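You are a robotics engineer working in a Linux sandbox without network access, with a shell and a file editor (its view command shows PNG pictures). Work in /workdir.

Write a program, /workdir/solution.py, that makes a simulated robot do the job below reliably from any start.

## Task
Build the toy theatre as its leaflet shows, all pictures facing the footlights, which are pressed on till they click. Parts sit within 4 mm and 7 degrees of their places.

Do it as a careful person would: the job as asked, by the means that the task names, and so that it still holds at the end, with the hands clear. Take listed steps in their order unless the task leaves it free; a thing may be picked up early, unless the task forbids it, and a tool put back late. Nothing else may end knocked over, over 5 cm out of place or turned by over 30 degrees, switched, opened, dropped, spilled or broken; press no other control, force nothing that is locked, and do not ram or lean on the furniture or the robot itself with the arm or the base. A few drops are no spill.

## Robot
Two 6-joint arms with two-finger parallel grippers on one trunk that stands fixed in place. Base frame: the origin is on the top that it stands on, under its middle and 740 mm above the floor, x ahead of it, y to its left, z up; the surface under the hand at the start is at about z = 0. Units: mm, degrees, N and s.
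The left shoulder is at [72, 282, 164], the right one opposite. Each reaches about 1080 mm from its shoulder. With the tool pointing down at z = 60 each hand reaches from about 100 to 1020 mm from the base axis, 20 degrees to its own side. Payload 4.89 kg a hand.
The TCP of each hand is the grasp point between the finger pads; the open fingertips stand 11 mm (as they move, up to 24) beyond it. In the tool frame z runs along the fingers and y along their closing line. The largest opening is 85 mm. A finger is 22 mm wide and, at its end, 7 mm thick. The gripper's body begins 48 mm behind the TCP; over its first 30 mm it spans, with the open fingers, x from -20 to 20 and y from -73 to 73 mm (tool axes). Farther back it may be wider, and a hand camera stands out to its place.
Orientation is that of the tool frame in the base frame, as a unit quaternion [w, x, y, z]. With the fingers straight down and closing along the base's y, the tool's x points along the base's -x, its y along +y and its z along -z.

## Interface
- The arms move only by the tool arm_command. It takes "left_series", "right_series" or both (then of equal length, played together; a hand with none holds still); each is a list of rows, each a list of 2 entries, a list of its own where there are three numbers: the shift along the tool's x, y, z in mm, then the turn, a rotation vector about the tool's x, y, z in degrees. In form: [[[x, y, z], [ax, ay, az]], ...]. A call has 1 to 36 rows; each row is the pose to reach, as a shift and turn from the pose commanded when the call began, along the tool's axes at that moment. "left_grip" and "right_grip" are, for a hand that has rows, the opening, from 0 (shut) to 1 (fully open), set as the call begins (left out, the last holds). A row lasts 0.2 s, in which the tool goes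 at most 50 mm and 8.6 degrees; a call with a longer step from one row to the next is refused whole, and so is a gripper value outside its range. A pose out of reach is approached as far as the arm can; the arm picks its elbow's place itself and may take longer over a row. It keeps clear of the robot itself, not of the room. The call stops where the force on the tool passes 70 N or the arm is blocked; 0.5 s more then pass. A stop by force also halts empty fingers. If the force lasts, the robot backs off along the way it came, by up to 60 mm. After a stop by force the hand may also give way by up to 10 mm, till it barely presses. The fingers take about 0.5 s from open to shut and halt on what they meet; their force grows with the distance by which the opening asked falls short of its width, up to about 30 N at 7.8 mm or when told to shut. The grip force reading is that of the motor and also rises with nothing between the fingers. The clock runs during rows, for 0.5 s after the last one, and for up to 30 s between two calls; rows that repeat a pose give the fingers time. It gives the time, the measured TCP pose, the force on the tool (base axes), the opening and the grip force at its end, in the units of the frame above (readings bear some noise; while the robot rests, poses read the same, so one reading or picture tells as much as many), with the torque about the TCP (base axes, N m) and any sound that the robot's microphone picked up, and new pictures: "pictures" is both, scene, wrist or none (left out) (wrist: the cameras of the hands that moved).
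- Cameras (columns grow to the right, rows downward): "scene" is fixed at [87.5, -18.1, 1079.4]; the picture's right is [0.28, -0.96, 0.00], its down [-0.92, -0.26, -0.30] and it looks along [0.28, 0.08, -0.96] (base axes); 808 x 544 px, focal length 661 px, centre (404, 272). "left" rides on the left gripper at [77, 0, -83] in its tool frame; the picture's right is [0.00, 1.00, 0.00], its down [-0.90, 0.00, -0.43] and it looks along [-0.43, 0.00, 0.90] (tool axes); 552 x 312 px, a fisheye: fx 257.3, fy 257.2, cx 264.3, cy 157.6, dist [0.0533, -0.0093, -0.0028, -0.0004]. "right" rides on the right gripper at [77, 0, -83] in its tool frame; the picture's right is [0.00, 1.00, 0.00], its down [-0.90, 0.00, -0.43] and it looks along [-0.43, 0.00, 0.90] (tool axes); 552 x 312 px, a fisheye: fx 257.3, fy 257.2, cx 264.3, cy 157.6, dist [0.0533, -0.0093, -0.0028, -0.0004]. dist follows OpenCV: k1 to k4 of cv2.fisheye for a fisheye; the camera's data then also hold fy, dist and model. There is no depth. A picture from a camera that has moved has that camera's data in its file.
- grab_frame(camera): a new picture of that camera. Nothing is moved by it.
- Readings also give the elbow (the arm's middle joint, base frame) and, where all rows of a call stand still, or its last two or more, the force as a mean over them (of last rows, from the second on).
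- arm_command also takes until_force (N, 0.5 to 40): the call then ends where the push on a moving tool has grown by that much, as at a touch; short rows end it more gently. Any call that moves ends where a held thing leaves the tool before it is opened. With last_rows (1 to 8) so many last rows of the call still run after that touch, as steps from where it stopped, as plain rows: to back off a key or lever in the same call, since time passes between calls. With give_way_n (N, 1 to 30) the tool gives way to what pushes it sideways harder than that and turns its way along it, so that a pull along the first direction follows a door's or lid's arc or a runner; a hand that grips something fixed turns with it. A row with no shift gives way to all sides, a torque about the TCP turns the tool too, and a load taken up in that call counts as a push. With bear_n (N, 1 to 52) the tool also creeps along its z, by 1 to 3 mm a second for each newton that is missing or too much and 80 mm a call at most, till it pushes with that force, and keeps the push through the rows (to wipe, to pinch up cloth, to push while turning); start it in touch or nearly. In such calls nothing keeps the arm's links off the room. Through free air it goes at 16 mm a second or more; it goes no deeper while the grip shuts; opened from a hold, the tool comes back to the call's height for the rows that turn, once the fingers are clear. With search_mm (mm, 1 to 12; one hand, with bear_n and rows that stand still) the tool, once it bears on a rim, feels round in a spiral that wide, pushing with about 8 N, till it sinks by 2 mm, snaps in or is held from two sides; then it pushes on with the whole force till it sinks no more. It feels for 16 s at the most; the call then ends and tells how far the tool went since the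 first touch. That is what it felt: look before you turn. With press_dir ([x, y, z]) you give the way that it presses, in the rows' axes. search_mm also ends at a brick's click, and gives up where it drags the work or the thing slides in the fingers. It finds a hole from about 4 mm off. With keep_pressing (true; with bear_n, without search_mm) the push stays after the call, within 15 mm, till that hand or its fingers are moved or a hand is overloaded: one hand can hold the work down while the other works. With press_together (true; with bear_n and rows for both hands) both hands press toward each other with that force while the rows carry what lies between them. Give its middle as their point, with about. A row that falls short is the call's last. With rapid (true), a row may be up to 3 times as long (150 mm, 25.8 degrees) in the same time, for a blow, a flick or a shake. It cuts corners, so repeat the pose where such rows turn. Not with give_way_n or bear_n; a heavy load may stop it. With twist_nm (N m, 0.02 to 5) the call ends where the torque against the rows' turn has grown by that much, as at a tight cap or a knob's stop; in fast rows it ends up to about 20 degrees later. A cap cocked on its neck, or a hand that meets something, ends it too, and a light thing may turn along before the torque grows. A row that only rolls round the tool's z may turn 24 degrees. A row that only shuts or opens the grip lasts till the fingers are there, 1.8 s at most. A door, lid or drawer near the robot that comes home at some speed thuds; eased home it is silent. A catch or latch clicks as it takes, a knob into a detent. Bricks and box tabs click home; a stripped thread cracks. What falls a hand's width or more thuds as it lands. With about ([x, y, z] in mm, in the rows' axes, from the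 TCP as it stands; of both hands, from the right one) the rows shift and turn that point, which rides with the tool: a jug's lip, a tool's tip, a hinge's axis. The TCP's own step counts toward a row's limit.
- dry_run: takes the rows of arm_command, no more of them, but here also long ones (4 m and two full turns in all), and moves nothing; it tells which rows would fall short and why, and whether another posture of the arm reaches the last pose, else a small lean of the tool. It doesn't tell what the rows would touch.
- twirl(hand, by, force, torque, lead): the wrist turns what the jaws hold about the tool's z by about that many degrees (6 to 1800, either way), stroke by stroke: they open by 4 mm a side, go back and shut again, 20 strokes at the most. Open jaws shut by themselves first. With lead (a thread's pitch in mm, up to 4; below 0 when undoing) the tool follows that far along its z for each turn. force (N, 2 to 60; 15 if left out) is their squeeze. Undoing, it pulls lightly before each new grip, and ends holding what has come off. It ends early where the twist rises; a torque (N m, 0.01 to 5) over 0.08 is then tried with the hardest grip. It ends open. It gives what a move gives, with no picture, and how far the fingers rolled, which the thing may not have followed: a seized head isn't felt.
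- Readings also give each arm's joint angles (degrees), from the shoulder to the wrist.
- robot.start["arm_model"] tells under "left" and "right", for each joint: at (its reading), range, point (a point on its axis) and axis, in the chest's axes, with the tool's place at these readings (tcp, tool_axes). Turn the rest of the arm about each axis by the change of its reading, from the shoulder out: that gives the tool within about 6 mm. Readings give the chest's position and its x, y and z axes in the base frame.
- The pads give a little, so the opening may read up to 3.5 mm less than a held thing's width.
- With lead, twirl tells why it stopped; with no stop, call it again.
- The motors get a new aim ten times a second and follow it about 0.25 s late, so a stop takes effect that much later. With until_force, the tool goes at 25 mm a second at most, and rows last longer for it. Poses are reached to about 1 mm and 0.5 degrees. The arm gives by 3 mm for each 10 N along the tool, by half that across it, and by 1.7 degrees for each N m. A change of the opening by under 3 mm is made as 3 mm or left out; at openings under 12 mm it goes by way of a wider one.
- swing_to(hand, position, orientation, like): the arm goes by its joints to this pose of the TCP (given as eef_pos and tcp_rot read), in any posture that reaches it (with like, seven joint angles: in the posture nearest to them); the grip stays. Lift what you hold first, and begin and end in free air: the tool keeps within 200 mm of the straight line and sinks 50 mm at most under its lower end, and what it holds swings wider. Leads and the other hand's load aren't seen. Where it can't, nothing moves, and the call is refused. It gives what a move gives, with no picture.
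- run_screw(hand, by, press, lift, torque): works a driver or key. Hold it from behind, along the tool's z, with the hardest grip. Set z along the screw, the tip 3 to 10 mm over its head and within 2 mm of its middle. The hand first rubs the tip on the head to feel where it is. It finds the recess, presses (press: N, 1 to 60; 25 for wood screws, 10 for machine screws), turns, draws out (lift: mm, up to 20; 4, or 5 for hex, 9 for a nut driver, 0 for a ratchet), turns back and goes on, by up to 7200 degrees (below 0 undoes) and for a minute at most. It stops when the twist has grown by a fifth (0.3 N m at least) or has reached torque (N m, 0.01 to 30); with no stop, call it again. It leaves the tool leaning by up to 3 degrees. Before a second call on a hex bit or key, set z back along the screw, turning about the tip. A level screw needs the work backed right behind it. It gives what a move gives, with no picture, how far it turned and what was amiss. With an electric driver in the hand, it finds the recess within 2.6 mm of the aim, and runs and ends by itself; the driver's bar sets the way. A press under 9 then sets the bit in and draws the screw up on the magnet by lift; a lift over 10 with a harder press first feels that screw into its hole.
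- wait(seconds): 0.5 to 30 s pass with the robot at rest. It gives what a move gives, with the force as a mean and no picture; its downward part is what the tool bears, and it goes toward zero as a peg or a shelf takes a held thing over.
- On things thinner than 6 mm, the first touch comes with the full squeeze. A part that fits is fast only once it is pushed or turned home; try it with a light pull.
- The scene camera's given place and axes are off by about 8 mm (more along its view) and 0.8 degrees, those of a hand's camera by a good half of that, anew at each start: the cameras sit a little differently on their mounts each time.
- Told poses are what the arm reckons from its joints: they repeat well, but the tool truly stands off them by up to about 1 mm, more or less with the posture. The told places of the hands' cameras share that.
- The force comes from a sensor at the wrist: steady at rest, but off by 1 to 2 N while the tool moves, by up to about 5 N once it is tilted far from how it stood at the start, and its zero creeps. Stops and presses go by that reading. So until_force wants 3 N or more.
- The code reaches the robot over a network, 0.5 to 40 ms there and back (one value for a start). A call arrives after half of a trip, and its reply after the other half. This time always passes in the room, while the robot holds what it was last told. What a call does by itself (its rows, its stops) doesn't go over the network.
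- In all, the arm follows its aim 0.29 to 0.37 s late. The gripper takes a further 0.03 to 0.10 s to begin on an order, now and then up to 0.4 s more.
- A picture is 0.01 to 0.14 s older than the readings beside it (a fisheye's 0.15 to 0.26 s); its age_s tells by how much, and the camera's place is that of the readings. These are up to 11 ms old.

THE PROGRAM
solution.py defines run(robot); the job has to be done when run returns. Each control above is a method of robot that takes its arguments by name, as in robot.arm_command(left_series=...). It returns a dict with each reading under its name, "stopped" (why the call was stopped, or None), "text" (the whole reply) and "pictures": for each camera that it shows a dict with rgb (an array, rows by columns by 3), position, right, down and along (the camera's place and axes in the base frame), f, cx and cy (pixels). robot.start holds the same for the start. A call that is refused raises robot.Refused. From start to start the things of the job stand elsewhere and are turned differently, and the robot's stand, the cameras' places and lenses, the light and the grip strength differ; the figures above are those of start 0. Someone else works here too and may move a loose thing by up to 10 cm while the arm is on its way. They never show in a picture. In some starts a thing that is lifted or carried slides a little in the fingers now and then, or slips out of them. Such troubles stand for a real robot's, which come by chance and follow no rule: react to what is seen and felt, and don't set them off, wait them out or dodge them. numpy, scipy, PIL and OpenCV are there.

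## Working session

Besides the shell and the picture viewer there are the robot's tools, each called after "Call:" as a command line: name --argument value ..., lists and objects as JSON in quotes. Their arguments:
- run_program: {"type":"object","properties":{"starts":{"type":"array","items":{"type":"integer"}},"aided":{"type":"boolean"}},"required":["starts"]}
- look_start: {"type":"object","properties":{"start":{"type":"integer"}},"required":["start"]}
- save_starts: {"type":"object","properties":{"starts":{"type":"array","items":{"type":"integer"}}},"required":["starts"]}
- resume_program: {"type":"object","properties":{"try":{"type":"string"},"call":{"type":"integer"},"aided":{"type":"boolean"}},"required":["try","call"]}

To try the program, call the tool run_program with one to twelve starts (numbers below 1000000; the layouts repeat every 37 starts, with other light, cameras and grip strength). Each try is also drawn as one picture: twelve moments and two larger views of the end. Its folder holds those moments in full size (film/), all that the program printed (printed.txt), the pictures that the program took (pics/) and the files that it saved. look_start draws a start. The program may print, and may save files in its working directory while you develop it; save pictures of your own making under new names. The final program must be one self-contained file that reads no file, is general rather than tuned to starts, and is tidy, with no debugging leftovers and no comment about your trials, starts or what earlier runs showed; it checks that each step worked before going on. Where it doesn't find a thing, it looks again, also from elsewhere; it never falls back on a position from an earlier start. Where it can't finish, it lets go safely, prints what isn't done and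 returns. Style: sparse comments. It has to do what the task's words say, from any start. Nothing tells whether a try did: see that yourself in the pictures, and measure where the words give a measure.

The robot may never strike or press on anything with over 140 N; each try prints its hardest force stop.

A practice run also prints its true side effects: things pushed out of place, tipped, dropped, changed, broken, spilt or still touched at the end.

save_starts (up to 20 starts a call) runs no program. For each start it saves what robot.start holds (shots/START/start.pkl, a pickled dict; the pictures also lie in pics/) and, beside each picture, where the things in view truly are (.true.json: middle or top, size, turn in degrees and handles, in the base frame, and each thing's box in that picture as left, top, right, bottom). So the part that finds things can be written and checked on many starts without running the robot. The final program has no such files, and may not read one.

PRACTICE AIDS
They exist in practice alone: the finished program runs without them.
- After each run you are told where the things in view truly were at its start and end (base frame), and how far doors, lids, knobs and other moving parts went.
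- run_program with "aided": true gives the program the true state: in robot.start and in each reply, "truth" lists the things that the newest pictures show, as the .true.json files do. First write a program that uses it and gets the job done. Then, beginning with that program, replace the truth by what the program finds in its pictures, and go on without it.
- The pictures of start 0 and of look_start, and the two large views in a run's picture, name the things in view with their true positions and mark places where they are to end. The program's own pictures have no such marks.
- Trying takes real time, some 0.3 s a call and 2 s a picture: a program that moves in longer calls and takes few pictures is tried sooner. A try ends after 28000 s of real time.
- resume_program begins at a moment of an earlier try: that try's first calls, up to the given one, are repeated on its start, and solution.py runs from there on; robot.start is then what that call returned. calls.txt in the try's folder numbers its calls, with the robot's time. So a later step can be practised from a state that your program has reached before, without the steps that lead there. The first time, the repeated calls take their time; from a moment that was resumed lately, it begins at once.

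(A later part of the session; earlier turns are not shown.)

View /workdir/tmp/a.png

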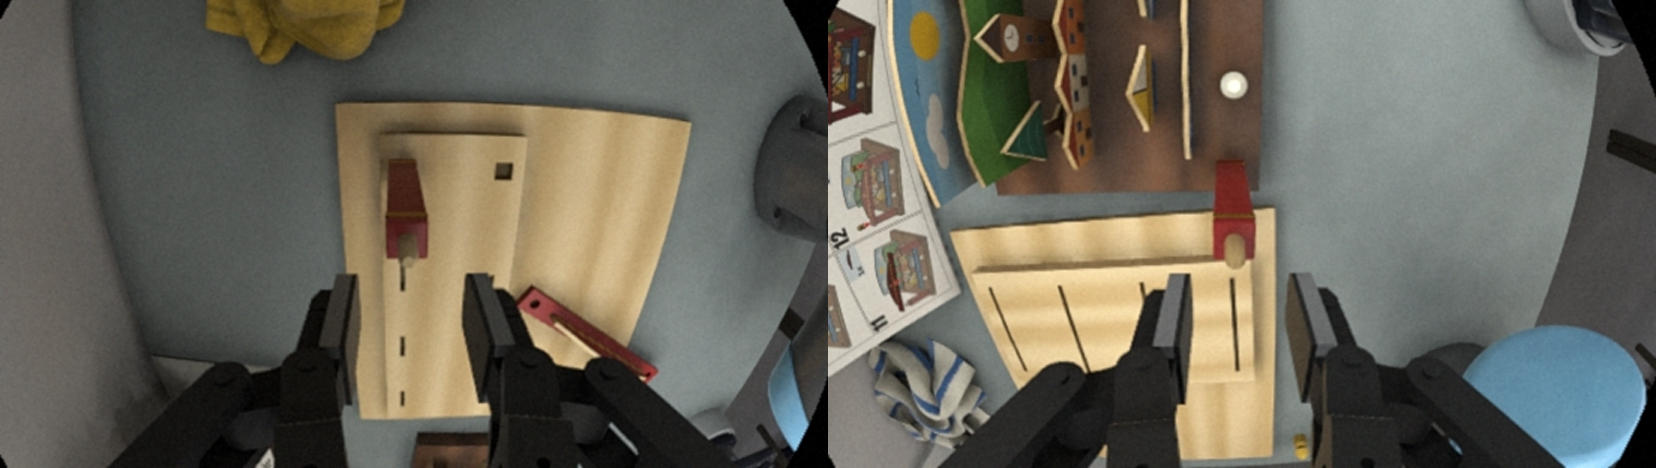

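```bash
cd /workdir && wc -l src/*.py && cat src/k_job.py
```

```text
  145 src/a_geom.py
  201 src/b_arm.py
  136 src/c_fit.py
  103 src/d_kit.py
  187 src/e_room.py
   48 src/f_see.py
  214 src/g_find.py
  402 src/h_desk.py
   67 src/i_grasp.py
  345 src/k_job.py
 1848 total


# ---------------------------------------------------------------- the job

SPOTS = [("stage", (-8, 15, DECK)), ("panels", (0, -60, BLOCK)), ("panels", (70, -60, BLOCK)), ("panels", (60, 100, BOARD)),
         ("panels", (-20, 100, BOARD)), ("figures", (-65, 70, BOARD)), ("figures", (-65, -40, BOARD))]
PROBES = [(0, 0), (0, 0), (0, 2.5), (0, -2.5), (1.8, 0), (-1.8, 0), (0, 5), (0, -5)]
WIGGLE = [r * turn(Z, 60 * k)[:3, 0] for k, r in enumerate(np.r_[np.linspace(0.8, 2, 12), np.linspace(2, 0, 6)])]
KNOBS = (FOOTLIGHT, FINIAL)


class Step:
    """One part of the leaflet: its seat on the stage, how deep it goes in, and where beside that its rim can be felt."""

    def __init__(self, name, part, seat, depth, beside, opening):
        self.name, self.part, self.seat, self.depth, self.beside, self.opening = name, part, shift(seat), depth, beside, opening
        self.slide = 10 if part in KNOBS else 30
        self.lift = self.slide + 23

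    def load(self, G, held):
        """The part's boxes in the axes of the tool at G, with room for it to slide down in the fingers."""
        return [b for down in (0, self.slide) for b in moved(shift(-down * G[2, :3]) @ held, self.part.boxes)]


def leaflet_steps():
    flats = ["waves", "whale", "boat", "houses", "lighthouse", "hills", "clock tower", "fir tree", "sky"]
    top = SEAT + PILLAR_TOP
    return ([Step(f"footlight {i + 1}", FOOTLIGHT, (*p, DECK), STUD, (0, 5.5), 26) for i, p in enumerate(STUDS)]
            + [Step(name, FLATS[name], (*FLATS[name].slot, SEAT), DECK - SEAT, (3.5, 0), 14) for name in flats]
            + [Step(f"pillar {i + 1}", PILLAR, (*p, SEAT), DECK - SEAT, (5, 0), 32) for i, p in enumerate(SOCKETS)]
            + [Step("header", HEADER, (SOCKETS[0][0], 0, top), PEG_TOP - PILLAR_TOP, (0, 8), 16)]
            + [Step(f"finial {i + 1}", FINIAL, (*p, top + BEAM), PEG_TOP - PILLAR_TOP - BEAM, (0, 6), 26) for i, p in enumerate(SOCKETS)])


class Job:
    def __init__(self, robot):
        self.rig = Rig(robot)
        self.desk = Desk(self.rig)
        self.hands = (self.rig.left, self.rig.right)
        self.todo = leaflet_steps()
        self.troubles = (Blocked, robot.Refused)
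        self.near, self.lean, self.litter, self.missed = None, None, [], []

    def build(self):
        self.desk.survey()
        while self.todo:
            step = self.todo[0]
            if step.name == "pillar 1":
                self.hand_over(step, self.todo[1].seat)
            self.do(step)
            print(f"{self.todo.pop(0).name}: in place")
            self.put_cloths_back()

    def hand_over(self, step, socket):
        """If the right arm has no room at the left socket, it stands the pillar in the right one for the left hand."""
        desk, hand = self.desk, self.rig.right
        desk.park(self.rig.left)
        if not desk.fits(hand, desk.poses["stage"] @ step.seat @ down((0, 0, 104), 90), desk.gauge(hand, step.opening), 0, 12):
            relay = copy.copy(step)
            relay.seat = socket
            self.do(relay)

    def do(self, step):
        self.near = apply(self.desk.poses["figures" if step.part is HEADER else "panels"], (-100, 0, 0))
        cloths, failures = filter(Cloth.look, sorted(self.desk.cloths, key=lambda cloth: norm(cloth.p - self.near))), 0
        for _ in range(30):
            hand = next((hand for hand in self.hands if hand.load), None)
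            try:
                if hand is None:
                    self.fetch(step)
                elif self.lean is not None:
                    self.set_aside(hand, step.part, self.lean)
                else:
                    return self.insert(hand, step)
            except self.troubles as trouble:
                print(f"{step.name}: {trouble}")
                failures += 1
                if failures > 5:
                    raise
                if isinstance(trouble, Lost):
                    self.left_at(step.part, trouble.where)
                self.back_off()
                if isinstance(trouble, Missing) and step.part in KNOBS:
                    self.look_under(next(cloths, None))
        raise Blocked("it will not stand upright")

    def look_under(self, cloth):
        if cloth:
            self.put_cloths_back()
            self.near = cloth.p
            cloth.lay_aside([apply(self.desk.poses[base], spot) for base, spot in SPOTS if spot[2] == BOARD])

    def put_cloths_back(self):
        for cloth in self.desk.cloths:
            cloth.put_back()

    def left_at(self, part, p):
        """Note that a part has been set down or has fallen there."""
        self.near = p
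        self.litter.append(p)
        if part in KNOBS:
            self.desk.lead(part, 1.1, shift(*p[:2], floor_at(p, self.desk.supports())))

    def back_off(self):
        for hand in self.hands:
            if hand.T[2, 3] < 220:
                hand.aim = hand.T
                hand.line(shift(0, 0, 45) @ hand.aim, step=15, until_force=12)

    def fetch(self, step):
        self.lean = None
        if step.part is HEADER:
            self.fetch_header(step)
        elif step.part in KNOBS:
            self.fetch_knob(step)
        else:
            self.fetch_standing(step)

    def take(self, hand, step, name, G, held, widths):
        """Go down to the grasp G, shut the fingers and lift the part, which then has the pose `held` in the tool's axes."""
        opening = hand.width
        self.missed.append(G)
        hand.reach(shift(0, 0, hand.aim[2, 3] - G[2, 3]) @ G)
        if hand.line(G, step=5, until_force=8):
            raise Blocked("the fingers meet something on the way down")
        hand.reach(G)
        hand.grip(0)
        if not widths[0] < hand.width < widths[1]:
            hand.grip(opening)
            raise Blocked("the fingers do not close on it")
        off = untwist(inv(G) @ hand.T) * (1, 0, 1, 0, 1, 0)
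        hand.held, hand.load = inv(twist(off)) @ held, step.load(G, held)
        self.missed = []
        hand.line(shift(0, 0, step.lift) @ hand.aim, step=9)
        self.desk.remove(name)

    def blade_grasps(self, hand, step, name, spots):
        """Grasps at these spots (y, z, roll) of the part that have room where it is and at its seat.

        Each is the tool's pose in the part's axes before and after the fingers shut, which rights a rolled part."""
        desk = self.desk
        gaps = desk.gauge(hand, step.opening + 2, [name])
        options = itertools.product(spots, (0, 12, -12, 24, -24), (-90, 90) if hand is self.rig.left else (90, -90))
        for (y, z, roll), lean, yaw in sorted(options, key=lambda o: abs(o[0][0]) / 2 + 1.5 * abs(o[0][2]) + o[1] ** 2 / 14):
            before, after = (shift(0, y, z + abs(lean) / 5) @ turn(Y, a) @ down((0, 0, 0), yaw, lean) @ shift(0, 0, -24) for a in (roll, 0))
            ends = desk.poses[name] @ before, desk.poses["stage"] @ step.seat @ after
            if all(desk.fits(hand, G, gaps, 0, 3) for G in ends):
                loaded = desk.gauge(hand, step.opening, [name], load=step.load(after, inv(after)))
                if all(desk.way_out(hand, G, step.lift, loaded) for G in ends):
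                    yield before, after

    def fetch_standing(self, step):
        """Take a panel, figure or pillar from its rack, or from the stage."""
        desk, part = self.desk, step.part
        if step.name not in desk.poses:
            raise Blocked("it is no longer in its rack")
        base = desk.under[step.name]
        z, widths = (80, (15, 21)) if part is PILLAR else (part.grasp, (1.5, 5))
        along = (0, 22, -22, 40, -40) if base == "panels" else (0,)
        for hand in self.hands[::-1 if base == "figures" else 1]:
            desk.park(self.rig.other(hand))
            for G, _ in self.blade_grasps(hand, step, step.name, [(y, z, 0) for y in along]):
                target = inv(desk.poses[base]) @ desk.poses[step.name] @ G
                if desk.approach(hand, base, shift(0, 0, part.height - z + 20) @ target, target, grip=step.opening + 2):
                    return self.take(hand, step, step.name, desk.poses[step.name] @ G, inv(G), widths)
        raise Blocked("no hand can take it from its rack")

    def fetch_header(self, step):
        desk = self.desk
        T, name = desk.find(HEADER, self.near)
        self.near, first = T[:3, 3], desk.hand_for(T[:3, 3])
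        for hand in (first, self.rig.other(first)):
            desk.park(self.rig.other(hand))
            spots = [(y, 11 + abs(roll) / 4, roll) for roll in (0, 10, -10, 17, -17) for y in (0, 25, -25)]
            for G, after in self.blade_grasps(hand, step, name, spots):
                view = desk.look(hand, shift(0, 0, 55) @ T @ G, then=[T @ G], grip=step.opening + 2)
                if view:
                    T, share = refine([view], T, HEADER.rows, desk.solids(), (2, 2, 1), (4, 2.5, 2))
                    if share < 0.45:
                        raise Blocked("it is not where it was")
                    return self.take(hand, step, name, T @ G, inv(after), (2.5, 6.5))
        raise Blocked("no hand can take it where it lies")

    def knob_plans(self, step, T, name):
        """The grasps that have room: hand, place for the other hand, tool pose, opening and lean for setting the part down."""
        desk, solid = self.desk, step.part
        first = desk.hand_for(T[:3, 3])
        for grasps in (knob_grasps, rough_grasps):
            options = [option for option in grasps(solid, T) if all(norm(untwist(inv(G) @ option[1])) > 35 for G in self.missed)]
            for hand in (first, self.rig.other(first)):
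                other = self.rig.other(hand)
                for park in PARKS[other.name]:
                    gauge = functools.cache(lambda opening: desk.gauge(hand, opening + 2, [name], other=other.ik(park)))
                    plans = ((hand, park, G, opening, lean) for _, G, opening, lean in options
                             if desk.fits(hand, G, gauge(opening), 0.5, 6) and desk.way_out(hand, G, step.lift, gauge(opening))
                             and (lean is None or next(self.release_poses(hand, solid, inv(G) @ T, lean, [name]), None) is not None))
                    yield from itertools.islice(plans, 30)

    def release_poses(self, hand, part, held, lean, without=()):
        """Where the hand can set the part down with this lean, at open spots."""
        desk = self.desk
        gaps = desk.gauge(hand, OPEN + 6, without, load=[])
        for base, spot in SPOTS:
            p = apply(desk.poses[base], spot)
            if (distance(p + 12 * Z[None], desk.boxes([base, *without]))[0] < 35 or not desk.fits(hand, down(p + 26 * Z), gaps, 1, 20)
                    or any(norm((p - other)[:2]) < 60 for other in self.litter)):
                continue
            goals = []
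            for yaw in range(0, 360, 30):
                R = down((0, 0, 0), yaw, lean)
                P = skin(moved(R @ held, part.boxes), 500) if isinstance(part, Flat) else apply(R @ held, part.points)
                G = shift(p - np.r_[P.mean(0)[:2], P[:, 2].min()]) @ R
                if desk.fits(hand, G, gaps, 0.2, 10):
                    q = hand.ik(G)
                    goals.append((min(gaps(q)[1], 40) + 30 * math.sin(math.radians(q[4])) - abs(q[5]) / 20, G))
            yield from (G for _, G in sorted(goals, key=lambda goal: -goal[0])[:3])

    def fetch_knob(self, step):
        """Take a footlight or finial; if it cannot be fitted with that grasp, `lean` tells how to set it down better."""
        desk, solid = self.desk, step.part
        T, name = desk.find(solid, self.near)
        self.near, self.litter = T[:3, 3], [p for p in self.litter if norm((p - T[:3, 3])[:2]) > 60]
        for hand, park, G, opening, self.lean in self.knob_plans(step, T, name):
            desk.park(self.rig.other(hand), park)
            view = desk.look(hand, shift(0, 0, 30) @ G, then=[G], grip=opening)
            if view:
                break
        else:
            self.missed = []
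            raise Blocked("no hand can take it where it lies")
        seen_at = T
        if seen(view, apply(T, solid.points), desk.solids()).mean() > 0.5:
            seen_at, _ = refine([view], T, solid.rows, desk.solids(), (1, 1), (3, 2), lambda x, y: inv(T) @ shift(x, y, 0) @ T)
            if agreement([view], solid, seen_at, desk.solids()) < 0.3:
                self.missed.append(G)
                raise Blocked("it is not where it was")
        self.take(hand, step, name, seen_at @ inv(T) @ G, inv(G) @ T, (12, opening - 3))
        if self.lean is None:
            hand.held[:3, :3] = (DOWN @ turn(Z, 90 if hand is self.rig.left else -90))[:3, :3]

    def set_aside(self, hand, part, lean):
        """Take the held part to an open spot, lower it till it touches, and let go."""
        for G in self.release_poses(hand, part, hand.held, lean):
            if self.desk.go(hand, shift(0, 0, 16) @ G, then=[G]):
                break
        hand.line(shift(0, 0, -hand.aim[2, 3]) @ hand.aim, step=2, until_force=3)
        T, hand.load = hand.T @ hand.held, []
        hand.grip(hand.width + 16)
        hand.line(shift(0, 0, 45) @ hand.aim, step=15)
        self.left_at(part, apply(T, (0, 0, part.height / 2)))

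    def insert(self, hand, step):
        """Bring the held part home, feeling for its hole, and let go once it is seated."""
        desk, snaps, knob = self.desk, self.rig.snaps, step.part in KNOBS
        depth, hover = step.depth, step.depth + step.slide + 5

        def at(z, x=0.0, y=0.0):
            return step.seat @ shift(x, y, z) @ inv(hand.held)

        def height():
            return (inv(desk.poses["stage"] @ step.seat) @ hand.T @ hand.held)[2, 3]

        def push(force):
            hand.line(shift(0, 0, -height() - 2 - force / 2) @ hand.aim, step=2, until_force=force)

        def bear(offsets, **options):
            hand.play([shift(p) @ hand.aim for p in offsets], press_dir=(-hand.aim[2, :3]).round(3).tolist(), **options)

        def seated(within=1.3):
            return self.rig.snaps > snaps if step.part is FOOTLIGHT else -4 < height() < within

        for attempt, offset in enumerate([(0, 0)] * 3 if knob else PROBES):
            if attempt == 2 and not knob:
                desk.relocate(hand, "stage")
            if not desk.approach(hand, "stage", at(hover), at(0)):
                raise Blocked(f"the {hand.name} hand finds no clear way")
            start = hover - 2
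            if attempt or not knob:
                # A touch on the rim tells how far the part has slid; a firm one also sets it straight in the fingers.
                beside = np.multiply(step.beside, (-1) ** attempt)
                hand.reach(desk.poses["stage"] @ at(start, *beside))
                touched = hand.line(desk.poses["stage"] @ at(depth - 5, *beside), step=2, until_force=3 if knob else 16)
                if touched or hand.force[2] > hand.unloaded[2] + 4:
                    hand.held = hand.held @ shift(0, 0, depth - height())
                start = depth + (20 if step.part is HEADER else 4)
                hand.line(desk.poses["stage"] @ at(start, *beside))
            hand.reach(desk.poses["stage"] @ at(start, *offset))
            push(4)
            before = hover
            while depth - 4 < height() < before - 0.7 and not seated():
                before = height()
                bear(WIGGLE, bear_n=4)
                push(5)
            if height() > depth - 2 and not isinstance(step.part, Flat):
                bear(np.zeros((2, 3)), bear_n=8, search_mm=min(3 + attempt, 6))
            for force in (10, 28, 12) if step.part is FOOTLIGHT else (10,):
                if height() < depth - 1.5 and (force == 12 or not seated()):
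                    push(force)
            if seated(2.6) or not self.withdraw(hand, step):
                break
            hand.line(shift(0, 0, hover - height()) @ hand.aim, step=6)
        else:
            self.lean = 0 if knob else None
            raise Blocked("it does not go home")
        hand.load = []
        hand.grip(step.opening)
        T = desk.poses["stage"] @ step.seat
        hand.line(shift(0, 0, T[2, 3] + step.part.height + 45 - hand.aim[2, 3]) @ hand.aim, step=15, look=True)
        desk.put(step.name, T, step.part.boxes, "stage")
        if not desk.confirm(hand, step.name, step.part):
            desk.remove(step.name)
            if step.part in desk.leads:
                desk.lead(step.part, 1.1, T)
            raise Blocked("it does not show in its place")

    def withdraw(self, hand, step):
        """Draw the part out again. If the stage comes along, set it down and take a new hold; False if the part stays fast."""
        low = hand.aim
        for _ in range(2):
            hand.line(shift(0, 0, step.depth + 2) @ low, step=4)
            if hand.force[2] > hand.unloaded[2] - 2:
                return True
            hand.line(low, step=4)
            hand.grip(hand.width + 8)
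            hand.grip(0)
        return False

    def finish(self):
        """Let go of what is still held, put back what was moved and take both hands away."""
        chores = [functools.partial(self.set_aside, hand, self.todo[0].part, 0) for hand in self.hands if hand.load]
        for chore in chores + [self.put_cloths_back] + [functools.partial(self.desk.park, hand) for hand in self.hands]:
            try:
                chore()
            except self.troubles as trouble:
                print(f"Not done at the end: {trouble}.")


def run(robot):
    job = Job(robot)
    try:
        job.build()
        print("The theatre is built.")
    except job.troubles as trouble:
        print(f"Stopped: {trouble}. Not done: {', '.join(step.name for step in job.todo)}.")
    job.finish()
```

```bash
cd /workdir && cat src/h_desk.py src/i_grasp.py
```

```text
# ---------------------------------------------------------------- the desk

LEAFLET = [box((0, -220, -3), (297, 220, 0), turn(Y, -55)), box((15, -215, 0), (180, 215, 20)), box((60, -215, 0), (180, 215, 80))]
LEAFLET_ROWS = edges(apply(turn(Y, -55), rectangle(148.5, 0, 148.5, 212, 0)), 5.0, sign=1)
BASES = {"stage": ("stage", DECK, (98, 112), STAGE_ROWS, STAGE_BOXES),
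         **{name: ("board", BOARD, (140, 160), BOARD_ROWS, boxes) for name, boxes in RACK_BOXES.items()}}
OVERVIEWS = {"right": [((330, -170, 300), 25), ((470, -270, 330), 12)],
             "left": [((470, 430, 330), 15), ((360, 520, 300), 32), ((370, 330, 290), 40), ((330, 130, 300), 32), ((470, 130, 330), 20)]}
PARKS = {"left": [down((420, 380, 300)), down((380, 560, 330)), down((250, 740, 330), 60), down((-20, 800, 330), 90)],
         "right": [down((400, -280, 300))]}


class Desk(Room):
    """The room as the hand cameras find it."""

    def __init__(self, rig):
        super().__init__(rig)
        self.poses, self.shapes, self.under = {}, {}, {}
        self.leads = {FOOTLIGHT: [], FINIAL: [], HEADER: []}
        self.cloths, self.count = [], itertools.count()

    def put(self, name, T, boxes=None, on=None):
        """Note where a thing is; what stands on it goes along."""
        for rider in [other for other, base in self.under.items() if base == name]:
            self.put(rider, T @ inv(self.poses[name]) @ self.poses[rider], on=name)
        self.shapes[name] = boxes or self.shapes[name]
        self.poses[name], self.things[name], self.under[name] = T, moved(T, self.shapes[name]), on

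    def remove(self, name):
        for table in (self.things, self.poses, self.under):
            table.pop(name, None)
        for leads in self.leads.values():
            leads[:] = [lead for lead in leads if lead[2] != name]

    def supports(self):
        return self.things["stage"][:1] + self.things["panels"] + self.things["figures"]

    def solids(self, without=()):
        """The boxes that block a view, sunk a little so that they leave what lies on them in sight."""
        return moved(shift(0, 0, -2.5), self.boxes([*without, "walls", *(name for name in self.things if name.startswith("loose"))]))

    def park(self, hand, goal=None):
        goal = PARKS[hand.name][0] if goal is None else goal
        if norm(hand.T[:3, 3] - goal[:3, 3]) > 10 and not self.go(hand, goal):
            raise Blocked(f"the {hand.name} hand finds no way aside")

    def look(self, hand, goal, **options):
        """The hand's view from there, or None if it has no way there."""
        return hand.view() if self.go(hand, goal, look=True, **options) else None

    def survey(self):
        """Find the stage, the racks and the leaflet, calibrate both cameras on the stage and note the loose parts."""
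        hands = (self.rig.right, self.rig.left)
        for hand in hands:
            p = hand.T[:3, 3]
            hand.line(down((min(p[0], 480), p[1], 330)))
        views = []
        for yaw in (0, 20):
            for hand in hands:
                own = [self.look(hand, down(p, yaw, lean)) for p, lean in OVERVIEWS[hand.name]]
                own = [view for view in own if view]
                balance(own)
                views += own
                self.park(hand)
            if self.lay_out(views):
                break
        else:
            raise Blocked("the stage and the racks are not found")
        self.travel = 150.0
        for hand in hands:
            self.calibrate(hand, [view for view in views if view.mount is hand.mount])
        for name in RACK_BOXES:
            self.put(name, settle(views, self.poses[name], BOARD_ROWS, self.solids([name]))[0])
        fits = [refine(views, self.poses["leaflet"] @ shift(0, y, 0), LEAFLET_ROWS, self.solids(["leaflet"]), (10, 10, 3), (10, 7, 4, 2.5))
                for y in range(-60, 61, 12)]
        self.put("leaflet", max(fits, key=lambda fit: fit[1])[0])
        self.notice(views)
        self.cloths = [Cloth(self, p) for p in self.heaps(views, 47)]

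    def lay_out(self, views):
        yaws = range(-30, 31, 3)
        stage, score = match(shade_plan(views, "stage", DECK), (98, 112), (112, 126), yaws)
        boards = shade_plan(views, "board", BOARD)
        first, _ = match(boards, (140, 160), (156, 176), yaws)
        second, other = match(blank(boards, first, (140, 160)), (140, 160), (156, 176), yaws)
        paper = cv2.morphologyEx(shade_plan(views, "paper", 0), cv2.MORPH_CLOSE, np.ones((51, 51), np.uint8))
        leaflet, third = match(paper, (30, 214), (44, 240), range(-12, 13, 2), ahead=14)
        if min(score, other, third) < 0.4:
            return False
        for name, T in zip(BASES, [stage] + sorted((first, second), key=lambda T: -T[1, 3])):
            self.put(name, settle(views, T, BASES[name][3])[0], BASES[name][4])
        for name, (part, rack, place) in STORED.items():
            self.put(name, self.poses[rack] @ shift(*place, BOARD), part.boxes, rack)
        self.put("leaflet", leaflet @ shift(-30, 0, 0), LEAFLET)
        back, right = self.poses["leaflet"][0, 3] + 172, self.poses["figures"][1, 3] - 325
        self.things["walls"] = [box((back, -1200, 0), (back + 300, 1200, 1200)), box((-900, right - 300, 0), (back, right, 1200))]
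        return True

    def calibrate(self, hand, views):
        side = math.copysign(1, hand.base[1])
        for _ in range(3):
            middle, close = apply(self.poses["stage"], (0, 0, DECK)), []
            for azimuth, elevation, reach in ((90, 64, 180), (0, 70, 220), (-90, 64, 170), (-170, 70, 190)):
                goals = [looking_at(middle, side * azimuth * k, elevation + up, reach + 4 * up) for k in (1, 0.7) for up in (0, 10)]
                close += itertools.islice(filter(None, (self.look(hand, goal) for goal in goals)), 1)
            for x, y in itertools.product((0, 8, -8), repeat=2):
                mount, stage, share = calibrate(views + close, shift(x, y, 0) @ self.poses["stage"], self.solids(["stage"]))
                if share > 0.8:
                    hand.mount[:] = mount
                    self.put("stage", stage)
                    return self.park(hand)
            self.relocate(hand, "stage")
            views = []
        raise Blocked(f"the {hand.name} camera does not make out the stage")

    def marks(self, view, base):
        """The edges that the view shows of the stage or a rack and of the parts on it, in its axes."""
        T, groups = self.poses[base], [(base, BASES[base][3])]
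        groups += [(base, rows) for name, rows in RACK_HOLES.items() if STORED[name][1] == base != self.under.get(name)]
        groups += [(name, carried(inv(T) @ self.poses[name], part.rows(view, self.poses[name])))
                   for name, part in PARTS.items() if self.under.get(name) == base and not (base == "stage" and name in FLATS)]
        return np.vstack([rows[seen(view, apply(T, rows[:, :3]), self.solids([name]))] for name, rows in groups])

    def refit(self, view, name):
        """Fit the stage or a rack to the view; returns how well that bears out."""
        rows = self.marks(view, name)
        T, _ = refine([view], self.poses[name], rows, reaches=(5, 3, 2, 2))
        self.put(name, T)
        return bears_out(view, T, rows)

    def approach(self, hand, name, hover, target, **options):
        """Come down to `hover` over the stage or a rack, checking its place from above first. Poses are in its axes."""
        top = max(skin(self.things[thing], 500)[:, 2].max() for thing in self.under if name in (thing, self.under[thing]))
        rise = max(0, top + 8 - apply(hover, skin(hand.load + gripper_boxes(hand.width), 500))[:, 2].min())
        for least in (0.5, 0.25, 0.25, 0.25):
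            T, placed = self.poses[name], True
            if norm(untwist(inv(T @ hover) @ hand.T)) > 12:
                goals = [shift(x, 0, k * rise) @ T @ hover for x, k in ((40, 1), (0, 1), (0, 0.6), (0, 0))[name != "stage":]]
                if not any(self.go(hand, goal, then=[T @ target], floor=goal[2, 3], look=True, **options) for goal in goals):
                    return False
                placed = self.refit(hand.view(), name) > least
                if placed:
                    hand.line(shift(0, 0, hand.aim[2, 3] - hover[2, 3]) @ self.poses[name] @ hover, step=20)
            if placed:
                if hand.line(self.poses[name] @ hover, step=5, until_force=10, look=True):
                    raise Blocked("the hand meets something on its way")
                if self.refit(hand.view(), name) > least:
                    return True
            self.relocate(hand, name)
        raise Blocked(f"the place of the {name} stays unclear")

    def confirm(self, hand, name, part):
        """Whether the part just fitted shows in its place, in the hand's view or else from another side."""
        self.refit(hand.view(), "stage")
        T, solids = self.poses[name], self.solids([name])
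        others = self.close_views(apply(T, (0, 0, 0.8 * part.height)), (0, 45, -45, 90, -90, 180), ((55, 200), (70, 260)), [name])
        return any(refine([view], T, part.rows, solids, (1, 1, 0.5, 1, 1, 0.5), (4, 2.5, 2), any_way)[1] > (0.4 if name in FLATS else 0.6)
                   for view in itertools.chain([hand.view()], itertools.islice(others, 3)))

    def relocate(self, hand, name):
        """Find the stage or a rack anew near its last place."""
        shade, z, half, _, _ = BASES[name]
        old, views = self.poses[name], []
        hand.line(shift(0, 0, max(0, 270 - hand.aim[2, 3])) @ hand.aim)
        for azimuth in (0, 40, -40, 90, -90):
            view = self.look(hand, looking_at(old[:3, 3], azimuth, 78, 400))
            if view:
                views.append(view)
                plan = shade_plan(views, shade, z)
                for other in set(RACK_BOXES) - {name}:
                    plan = blank(plan, self.poses[other], (140, 160))
                for guess in (match(plan, half, np.add(half, 15), yaw_of(old) + np.arange(-45, 46, 3))[0], old):
                    self.put(name, guess)
                    self.put(name, settle([view], guess, self.marks(view, name))[0])
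                    if self.refit(view, name) > 0.5:
                        return
                self.put(name, old)
        raise Blocked(f"the {name} cannot be found again")

    def notice(self, views, solids=(FOOTLIGHT, FINIAL, HEADER)):
        """Note where these views suggest loose parts."""
        floor = floor_at(PLAN, self.supports())
        known = self.solids(BASES) + self.things["walls"] + self.things["stage"][1:]
        P = np.dstack([PLAN, floor + 6]).reshape(-1, 3)
        free = np.minimum(distance(P, known), distance(P, self.things["leaflet"]) - 6).reshape(floor.shape)
        for solid in solids:
            if solid is HEADER:
                if "header" in self.things:
                    continue
                plan = blank(shade_plan(views, "red", 15, self.solids(BASES)), self.poses["stage"], (106, 120))
                T, score = match(np.where(free > 6, plan, np.float32(-1)), (12, 110), (28, 126), range(0, 180, 4))
                found = [(score + 0.1, T)] if score > 0.1 else []
            else:
                plan = knob_plan(views, solid, floor + solid.height / 2 + 1, self.solids()) * (free > 8)
                found = [(plan[k], shift(*PLAN[k], floor[k])) for k in peaks(plan, 0.12)]
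            for score, T in found:
                self.lead(solid, score, T)

    def heaps(self, views, radius):
        """Middles of the creased patches that are at least this broad."""
        P = np.dstack([PLAN, 30 + 0 * PLAN[..., 0]])
        free = distance(P.reshape(-1, 3), self.solids() + self.things["walls"] + self.things["stage"]).reshape(P.shape[:2]) > 12
        depth = CELL * ndimage.distance_transform_edt(ndimage.gaussian_filter(free * crease_plan(views, self.solids()), 8) > 0.5)
        labels, count = ndimage.label(depth > 30)
        return [P[labels == k].mean(0) for k in range(1, count + 1) if depth[labels == k].max() > radius]

    def lead(self, solid, score, T):
        """Keep a place where a part may be, unless a close look there has shown none. Returns its name."""
        same = [lead for lead in self.leads[solid] if norm((lead[1] - T)[:2, 3]) < 14]
        if same and (same[0][0] < 0 or same[0][0] > score) and score < 1:
            return same[0][2]
        for lead in same:
            self.remove(lead[2])
        name = f"loose {solid.name} {next(self.count)}"
        self.leads[solid].append((score, T, name))
        if score > 0.33:
            self.put(name, T, solid.boxes)
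        return name

    def find(self, solid, near):
        """Pose and name of a loose part; the desk is searched outward from `near` if need be."""
        sweep, doubtful = self.sweep(near), 6
        while True:
            score, T, name = max(self.leads[solid], key=lambda lead: lead[0], default=(0, None, None))
            if score < 0.33:
                view = next(sweep, None)
                if view:
                    self.notice([view], [solid])
                    continue
                if score <= 0 or not doubtful:
                    self.leads[solid].clear()
                    raise Missing(f"no loose {solid.name} is in sight")
                doubtful -= 1
            found, views = self.inspect_header(T) if solid is HEADER else self.inspect_knob(solid, T)
            self.remove(name)
            if found is not None:
                return found, self.lead(solid, 1.0, found)
            self.leads[solid].append((-1.0, T, name))
            if views and score > 0.5:
                self.notice(views, [solid])

    def hand_for(self, p):
        """The hand on that side, with the other one parked."""
        hand = self.rig.left if p[1] > self.poses["stage"][1, 3] - 110 else self.rig.right
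        self.park(self.rig.other(hand))
        return hand

    def sweep(self, near):
        """Views of the whole desk, first from above and then aslant, the nearest to a point first."""
        back, middle = self.poses["leaflet"][0, 3], self.poses["stage"][1, 3]
        spots = [np.array([x, middle + y, 0]) for x in np.linspace(150, back + 70, 3) for y in range(-450, 451, 225)]
        spots = [np.r_[near[:2], 0]] + sorted(spots, key=lambda p: norm(p[:2] - near[:2]) + 300 * (abs(p[1] - near[1]) > 340))
        for elevations, azimuths in (((75, 60), (0, -45, 45, -90, 90, 180)), ((45, 58), (-90, 90, 180, -135, 135, 45, -45))):
            for p in spots:
                hand = self.hand_for(p)
                gaps = self.gauge(hand)
                goals = [looking_at(p, azimuth, elevation, 310) for elevation in elevations for azimuth in azimuths]
                views = (self.look(hand, goal) for goal in goals if self.fits(hand, goal, gaps))
                yield from itertools.islice(filter(None, views), 1)

    def close_views(self, p, azimuths, ranges, without=()):
        """Views of a point, each from a new side."""
        hand, taken = self.hand_for(p), []
        gaps, solids = self.gauge(hand), self.solids(without)
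        for elevation, reach in ranges:
            for azimuth in azimuths:
                goal = looking_at(p, azimuth, elevation, reach)
                if (all(abs(wrap(azimuth - other)) > 44 for other in taken) and self.fits(hand, goal, gaps)
                        and not hidden((goal @ CAMERA)[:3, 3], p + 3 * Z[None], solids)[0]):
                    view = self.look(hand, goal)
                    if view:
                        taken.append(azimuth)
                        yield view

    def inspect_knob(self, solid, guess):
        """The pose of a footlight or finial that lies there in plain sight, or None, and the views taken."""
        p, half = guess[:3, 3].copy(), shift(0, 0, solid.height / 2)
        p[2] = floor_at(p, self.supports()) + solid.height / 2
        views = []
        for view in self.close_views(p, (0, -90, 90, 180, -45, 45, -135, 135), ((55, 160), (65, 190), (42, 190), (45, 240), (70, 260))):
            views.append(view)
            if len(views) > 1:
                T, fit, lead = fit_knob(views, solid, p, self.supports(), self.solids())
                cover, spill = coverage(views, solid, T, self.solids())
                if cover.max() < 0.2 or spill.mean() > 0.32:
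                    return None, views
                if (fit > 0.7 and lead > 0.2) or len(views) == 4:
                    break
                p[:2] = (T @ half)[:2, 3]
        if len(views) > 1 and fit > 0.42 and cover.mean() > 0.6:
            tilt = angle(T[:3, 2], Z)
            rest = min((0, 88 if solid is FINIAL else 90, 180), key=lambda a: abs(a - tilt))
            if abs(rest - tilt) < 12:
                T = shift((T @ half)[:3, 3]) @ turn(Z, math.degrees(math.atan2(T[1, 2], T[0, 2]))) @ turn(Y, rest) @ inv(half)
            return T, views
        return None, views

    def inspect_header(self, guess):
        """The header's pose with its painted side at -x, or None, and the views taken."""
        azimuths = yaw_of(guess) + np.array([0, 180, 45, -135, -45, 135, 90, -90])
        views = []
        for view in self.close_views(guess[:3, 3] + 20 * Z, azimuths, ((58, 200), (70, 240), (45, 260))):
            views.append(view)
            if len(views) > 1:
                T, share = self.fit_header(views, guess)
                side = painted_side(views, T, self.solids())
                ends = apply(T, [(x, y, BEAM) for x in (-7, 7) for y in (-106, -88, 88, 106)])
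                red = np.concatenate([SHADES["red"](*v.colours(ends))[seen(v, ends, self.solids())] for v in views])
                if share > 0.6 and abs(side) > 0.3 and red.sum() > 0.6 * len(red):
                    return T @ turn(Z, 0 if side > 0 else 180), views
                if len(views) == 4 or share < 0.3:
                    break
        return None, views

    def fit_header(self, views, guess):
        best, solids = (guess, 0.0), self.solids()
        rest = (lambda T: T) if guess[2, 3] > 100 else (lambda T: laid(T, self.supports()))
        for offset in ((0, 0, 0), (0, 10, 0), (0, -10, 0), (0, 0, 5), (0, 0, -5), (7, 0, 0), (-7, 0, 0), (0, 20, 0), (0, -20, 0),
                       *itertools.product((-7, 7), (0,), (-4, 4))):
            T = guess @ flat(*offset)
            for reaches in ((10, 7, 4), (4, 2.5)):
                T, _ = refine(views, rest(T), HEADER.rows, solids, (6, 6, 3), reaches)
            best = max(best, refine(views, rest(T), HEADER.rows, solids, (2, 2, 1, 1, 1, 1), (3, 2, 2), any_way), key=lambda fit: fit[1])
            if best[1] > 0.8:
                break
        return best


class Cloth:
    """A crumpled cloth on the desk, which may hide a part."""

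    def __init__(self, desk, p):
        self.desk, self.p, self.home = desk, p, None

    def look(self):
        """Note where it lies now; False if it does not show."""
        views = []
        for view in itertools.islice(self.desk.close_views(self.p, (0, -45, 45, -90, 90), ((76, 300), (66, 280))), 3):
            views.append(view)
            for p in sorted(self.desk.heaps(views, 40), key=lambda p: norm(p - self.p)):
                if norm(p - self.p) < 130:
                    self.p = p
                    return True
        return False

    def move(self, goal, within):
        """Pinch it up and let it down at the goal, till it is seen to lie there."""
        desk = self.desk
        desk.remove("cloth")
        for aside in (0, 0, 20, -20, 0, 30):
            if not self.look():
                raise Blocked("the cloth is not where it was")
            if self.home is None:
                self.home = self.p
            if norm((goal - self.p)[:2]) < within:
                return
            hand = desk.hand_for(self.p)
            G, H = (down((p[0], p[1] + aside, floor_at(p, desk.supports()) + up)) for p, up in ((self.p, 36), (goal, 45)))
            way = [shift(0, 0, 380) @ G, shift(0, 0, 380) @ H, H]
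            if desk.go(hand, shift(0, 0, 90) @ G, then=[G] + way, grip=50):
                hand.line(G, step=8, until_force=6)
                hand.grip(0)
                if 0.8 < hand.width < 12:
                    any(hand.line(T, step=15) for T in way)
                    self.p = np.r_[hand.T[:2, 3], self.p[2]]
                hand.grip(60)
                hand.line(shift(0, 0, 90) @ hand.aim, step=15)
        raise Blocked("the cloth does not come to lie in its place")

    def lay_aside(self, spots):
        """Move it to the most open of these spots on its side of the desk."""
        things = self.desk.boxes(RACK_BOXES)
        self.move(max(spots, key=lambda p: min(distance(p[None], things)[0], 90) - abs(norm(p - self.p) - 280) / 5), 70)
        self.desk.put("cloth", shift(self.p), [box((-80, -80, -30), (80, 80, 40))])

    def put_back(self):
        if self.home is not None:
            self.move(self.home, 25)
            self.home = None


def laid(T, supports):
    """The header's pose when it rests there on what lies under it."""
    T = flat(*T[:2, 3], yaw_of(T))
    s = np.linspace(-110, 110, 111)
    floor = np.max([floor_at(apply(T, np.column_stack([x + 0 * s, s, 0 * s])), supports) for x in (-3, 3)], 0)
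    z, slope = min(((floor - k * s).max() + abs(k), k) for k in np.linspace(-0.25, 0.25, 251))
    return T @ shift(0, 0, z) @ turn(X, math.degrees(math.atan(slope)))


def painted_side(views, T, blockers):
    """Toward 1 if the crest's painted face is at -x of this pose, toward -1 if it is at +x."""
    votes = []
    for view in views:
        eye = unit(apply(inv(T), view.T[:3, 3]))
        P = apply(T, [(math.copysign(2, eye[0]), y, z) for y in range(-42, 43, 4) for z in (23, 26, 29)])
        P = P[seen(view, P, blockers)]
        if abs(eye[0]) > 0.25 and len(P) > 20:
            votes.append(-math.copysign(1, eye[0]) * np.clip((np.median(view.colours(P)[0]) - 0.55) / 0.2, -1, 1))
    return float(np.mean(votes)) if votes else 0.0


# ---------------------------------------------------------------- taking footlights and finials

OPEN = 28.0
SAFE_TILT = {FOOTLIGHT: 28, FINIAL: 12}


def pinch(solid, T, yaw, lean, tip_over=0.0):
    """Tool pose on the part's waist, and by how much the pads cover that.

    The pads stay off the floor, also once the hand has tipped the part over by that angle."""
    R = down((0, 0, 0), yaw, lean)
    x, y, z = R[:3, :3].T
    P = apply(T, solid.points)
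    waist = np.vstack([apply(T, np.outer(solid.waist, Z)) + k * np.cross(y, T[:3, 2]) for k in (-2, 2)])
    across = np.arange(-10, 10.1, 0.5)
    tips = waist.mean(0) + np.outer(across, x)
    tips += np.outer(np.min([(tips @ up - 11 * abs(up @ x) - (P @ up).min() - 1.3) / -(up @ z)
                             for up in (Z, apply(turn(y, -tip_over), Z))], 0), z)
    offsets = tips[:, None] - waist
    cover = np.minimum(np.minimum(11 - np.abs(offsets @ x), offsets @ z), 4).mean(1) - 0.02 * np.abs(across)
    return shift(tips[cover.argmax()] - tip_z(16) * z) @ R, float(cover.max())


def knob_grasps(solid, T):
    """Ways to take the part by its waist: cost, tool pose, opening, and the lean for setting it down (None: fit it at once)."""
    axis, tilt = T[:3, 2], angle(T[:3, 2], Z)
    heading = math.degrees(math.atan2(axis[1], axis[0]))
    yaws = (heading, heading + 180) if 5 < tilt < 175 else range(0, 360, 15)
    options = []
    for yaw, lean in itertools.product(yaws, (0, -10, 10, -20, 20, -30, 30, 45, 60)):
        if tilt < 1 and lean == 0:
            G = pinch(solid, T, yaw, 0)[0]
            options += [(abs(x) / 4 - 5, G @ shift(x, 0, 0), OPEN, None) for x in (0, -4, 4)]
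            continue
        signed = math.degrees(math.atan2(axis @ turn(Z, yaw)[:3, 0], axis[2]))
        choices = []
        for release in {lean, *range(-30, 66, 5)}:
            after = abs(wrap(signed + release - lean))
            if after <= SAFE_TILT[solid]:
                cost = 2 * after / SAFE_TILT[solid]
            elif tilt > 110 and 75 < after < 102:
                cost = 10 + abs(after - 90) / 10
            else:
                continue
            G, cover = pinch(solid, T, yaw, lean, release - lean)
            if cover > 1.2:
                choices.append((cost + 1.5 * (4 - cover) + (abs(lean) + abs(release)) / 60, G, OPEN, release))
        options += sorted(choices, key=lambda option: option[0])[:2]
    return sorted(options, key=lambda option: option[0])


def rough_grasps(solid, T):
    """Ways to take the part from any side, only to move it into the open."""
    P = apply(T, solid.points)
    middle, floor = apply(T, (0, 0, solid.height / 2)), P[:, 2].min()
    options = []
    for yaw, lean, x, room in itertools.product(range(0, 360, 15), (0, 15, -15, 30, 45, 60), (0, -4, 4, -7, 7), (11, 6)):
        R = down((0, 0, 0), yaw, lean)
        span, askew = np.ptp(P @ R[:3, 1]), abs(T[:3, 2] @ R[:3, 1])
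        tip = middle + x * R[:3, 0]
        tip += R[:3, 2] * (tip[2] - 11 * abs(R[2, 0]) - floor - 1.3) / -R[2, 2]
        if (tip - middle) @ R[:3, 2] > 2.5 and not (solid is FINIAL and 0.55 < askew < 0.95):
            cost = abs(lean) / 30 + abs(x) / 3 + 4 * min(askew, 0.3 + math.sqrt(1.001 - askew ** 2)) - room / 3
            options.append((cost, shift(tip - tip_z(span) * R[:3, 2]) @ R, round(span + room), lean))
    return sorted(options, key=lambda option: option[0])
```

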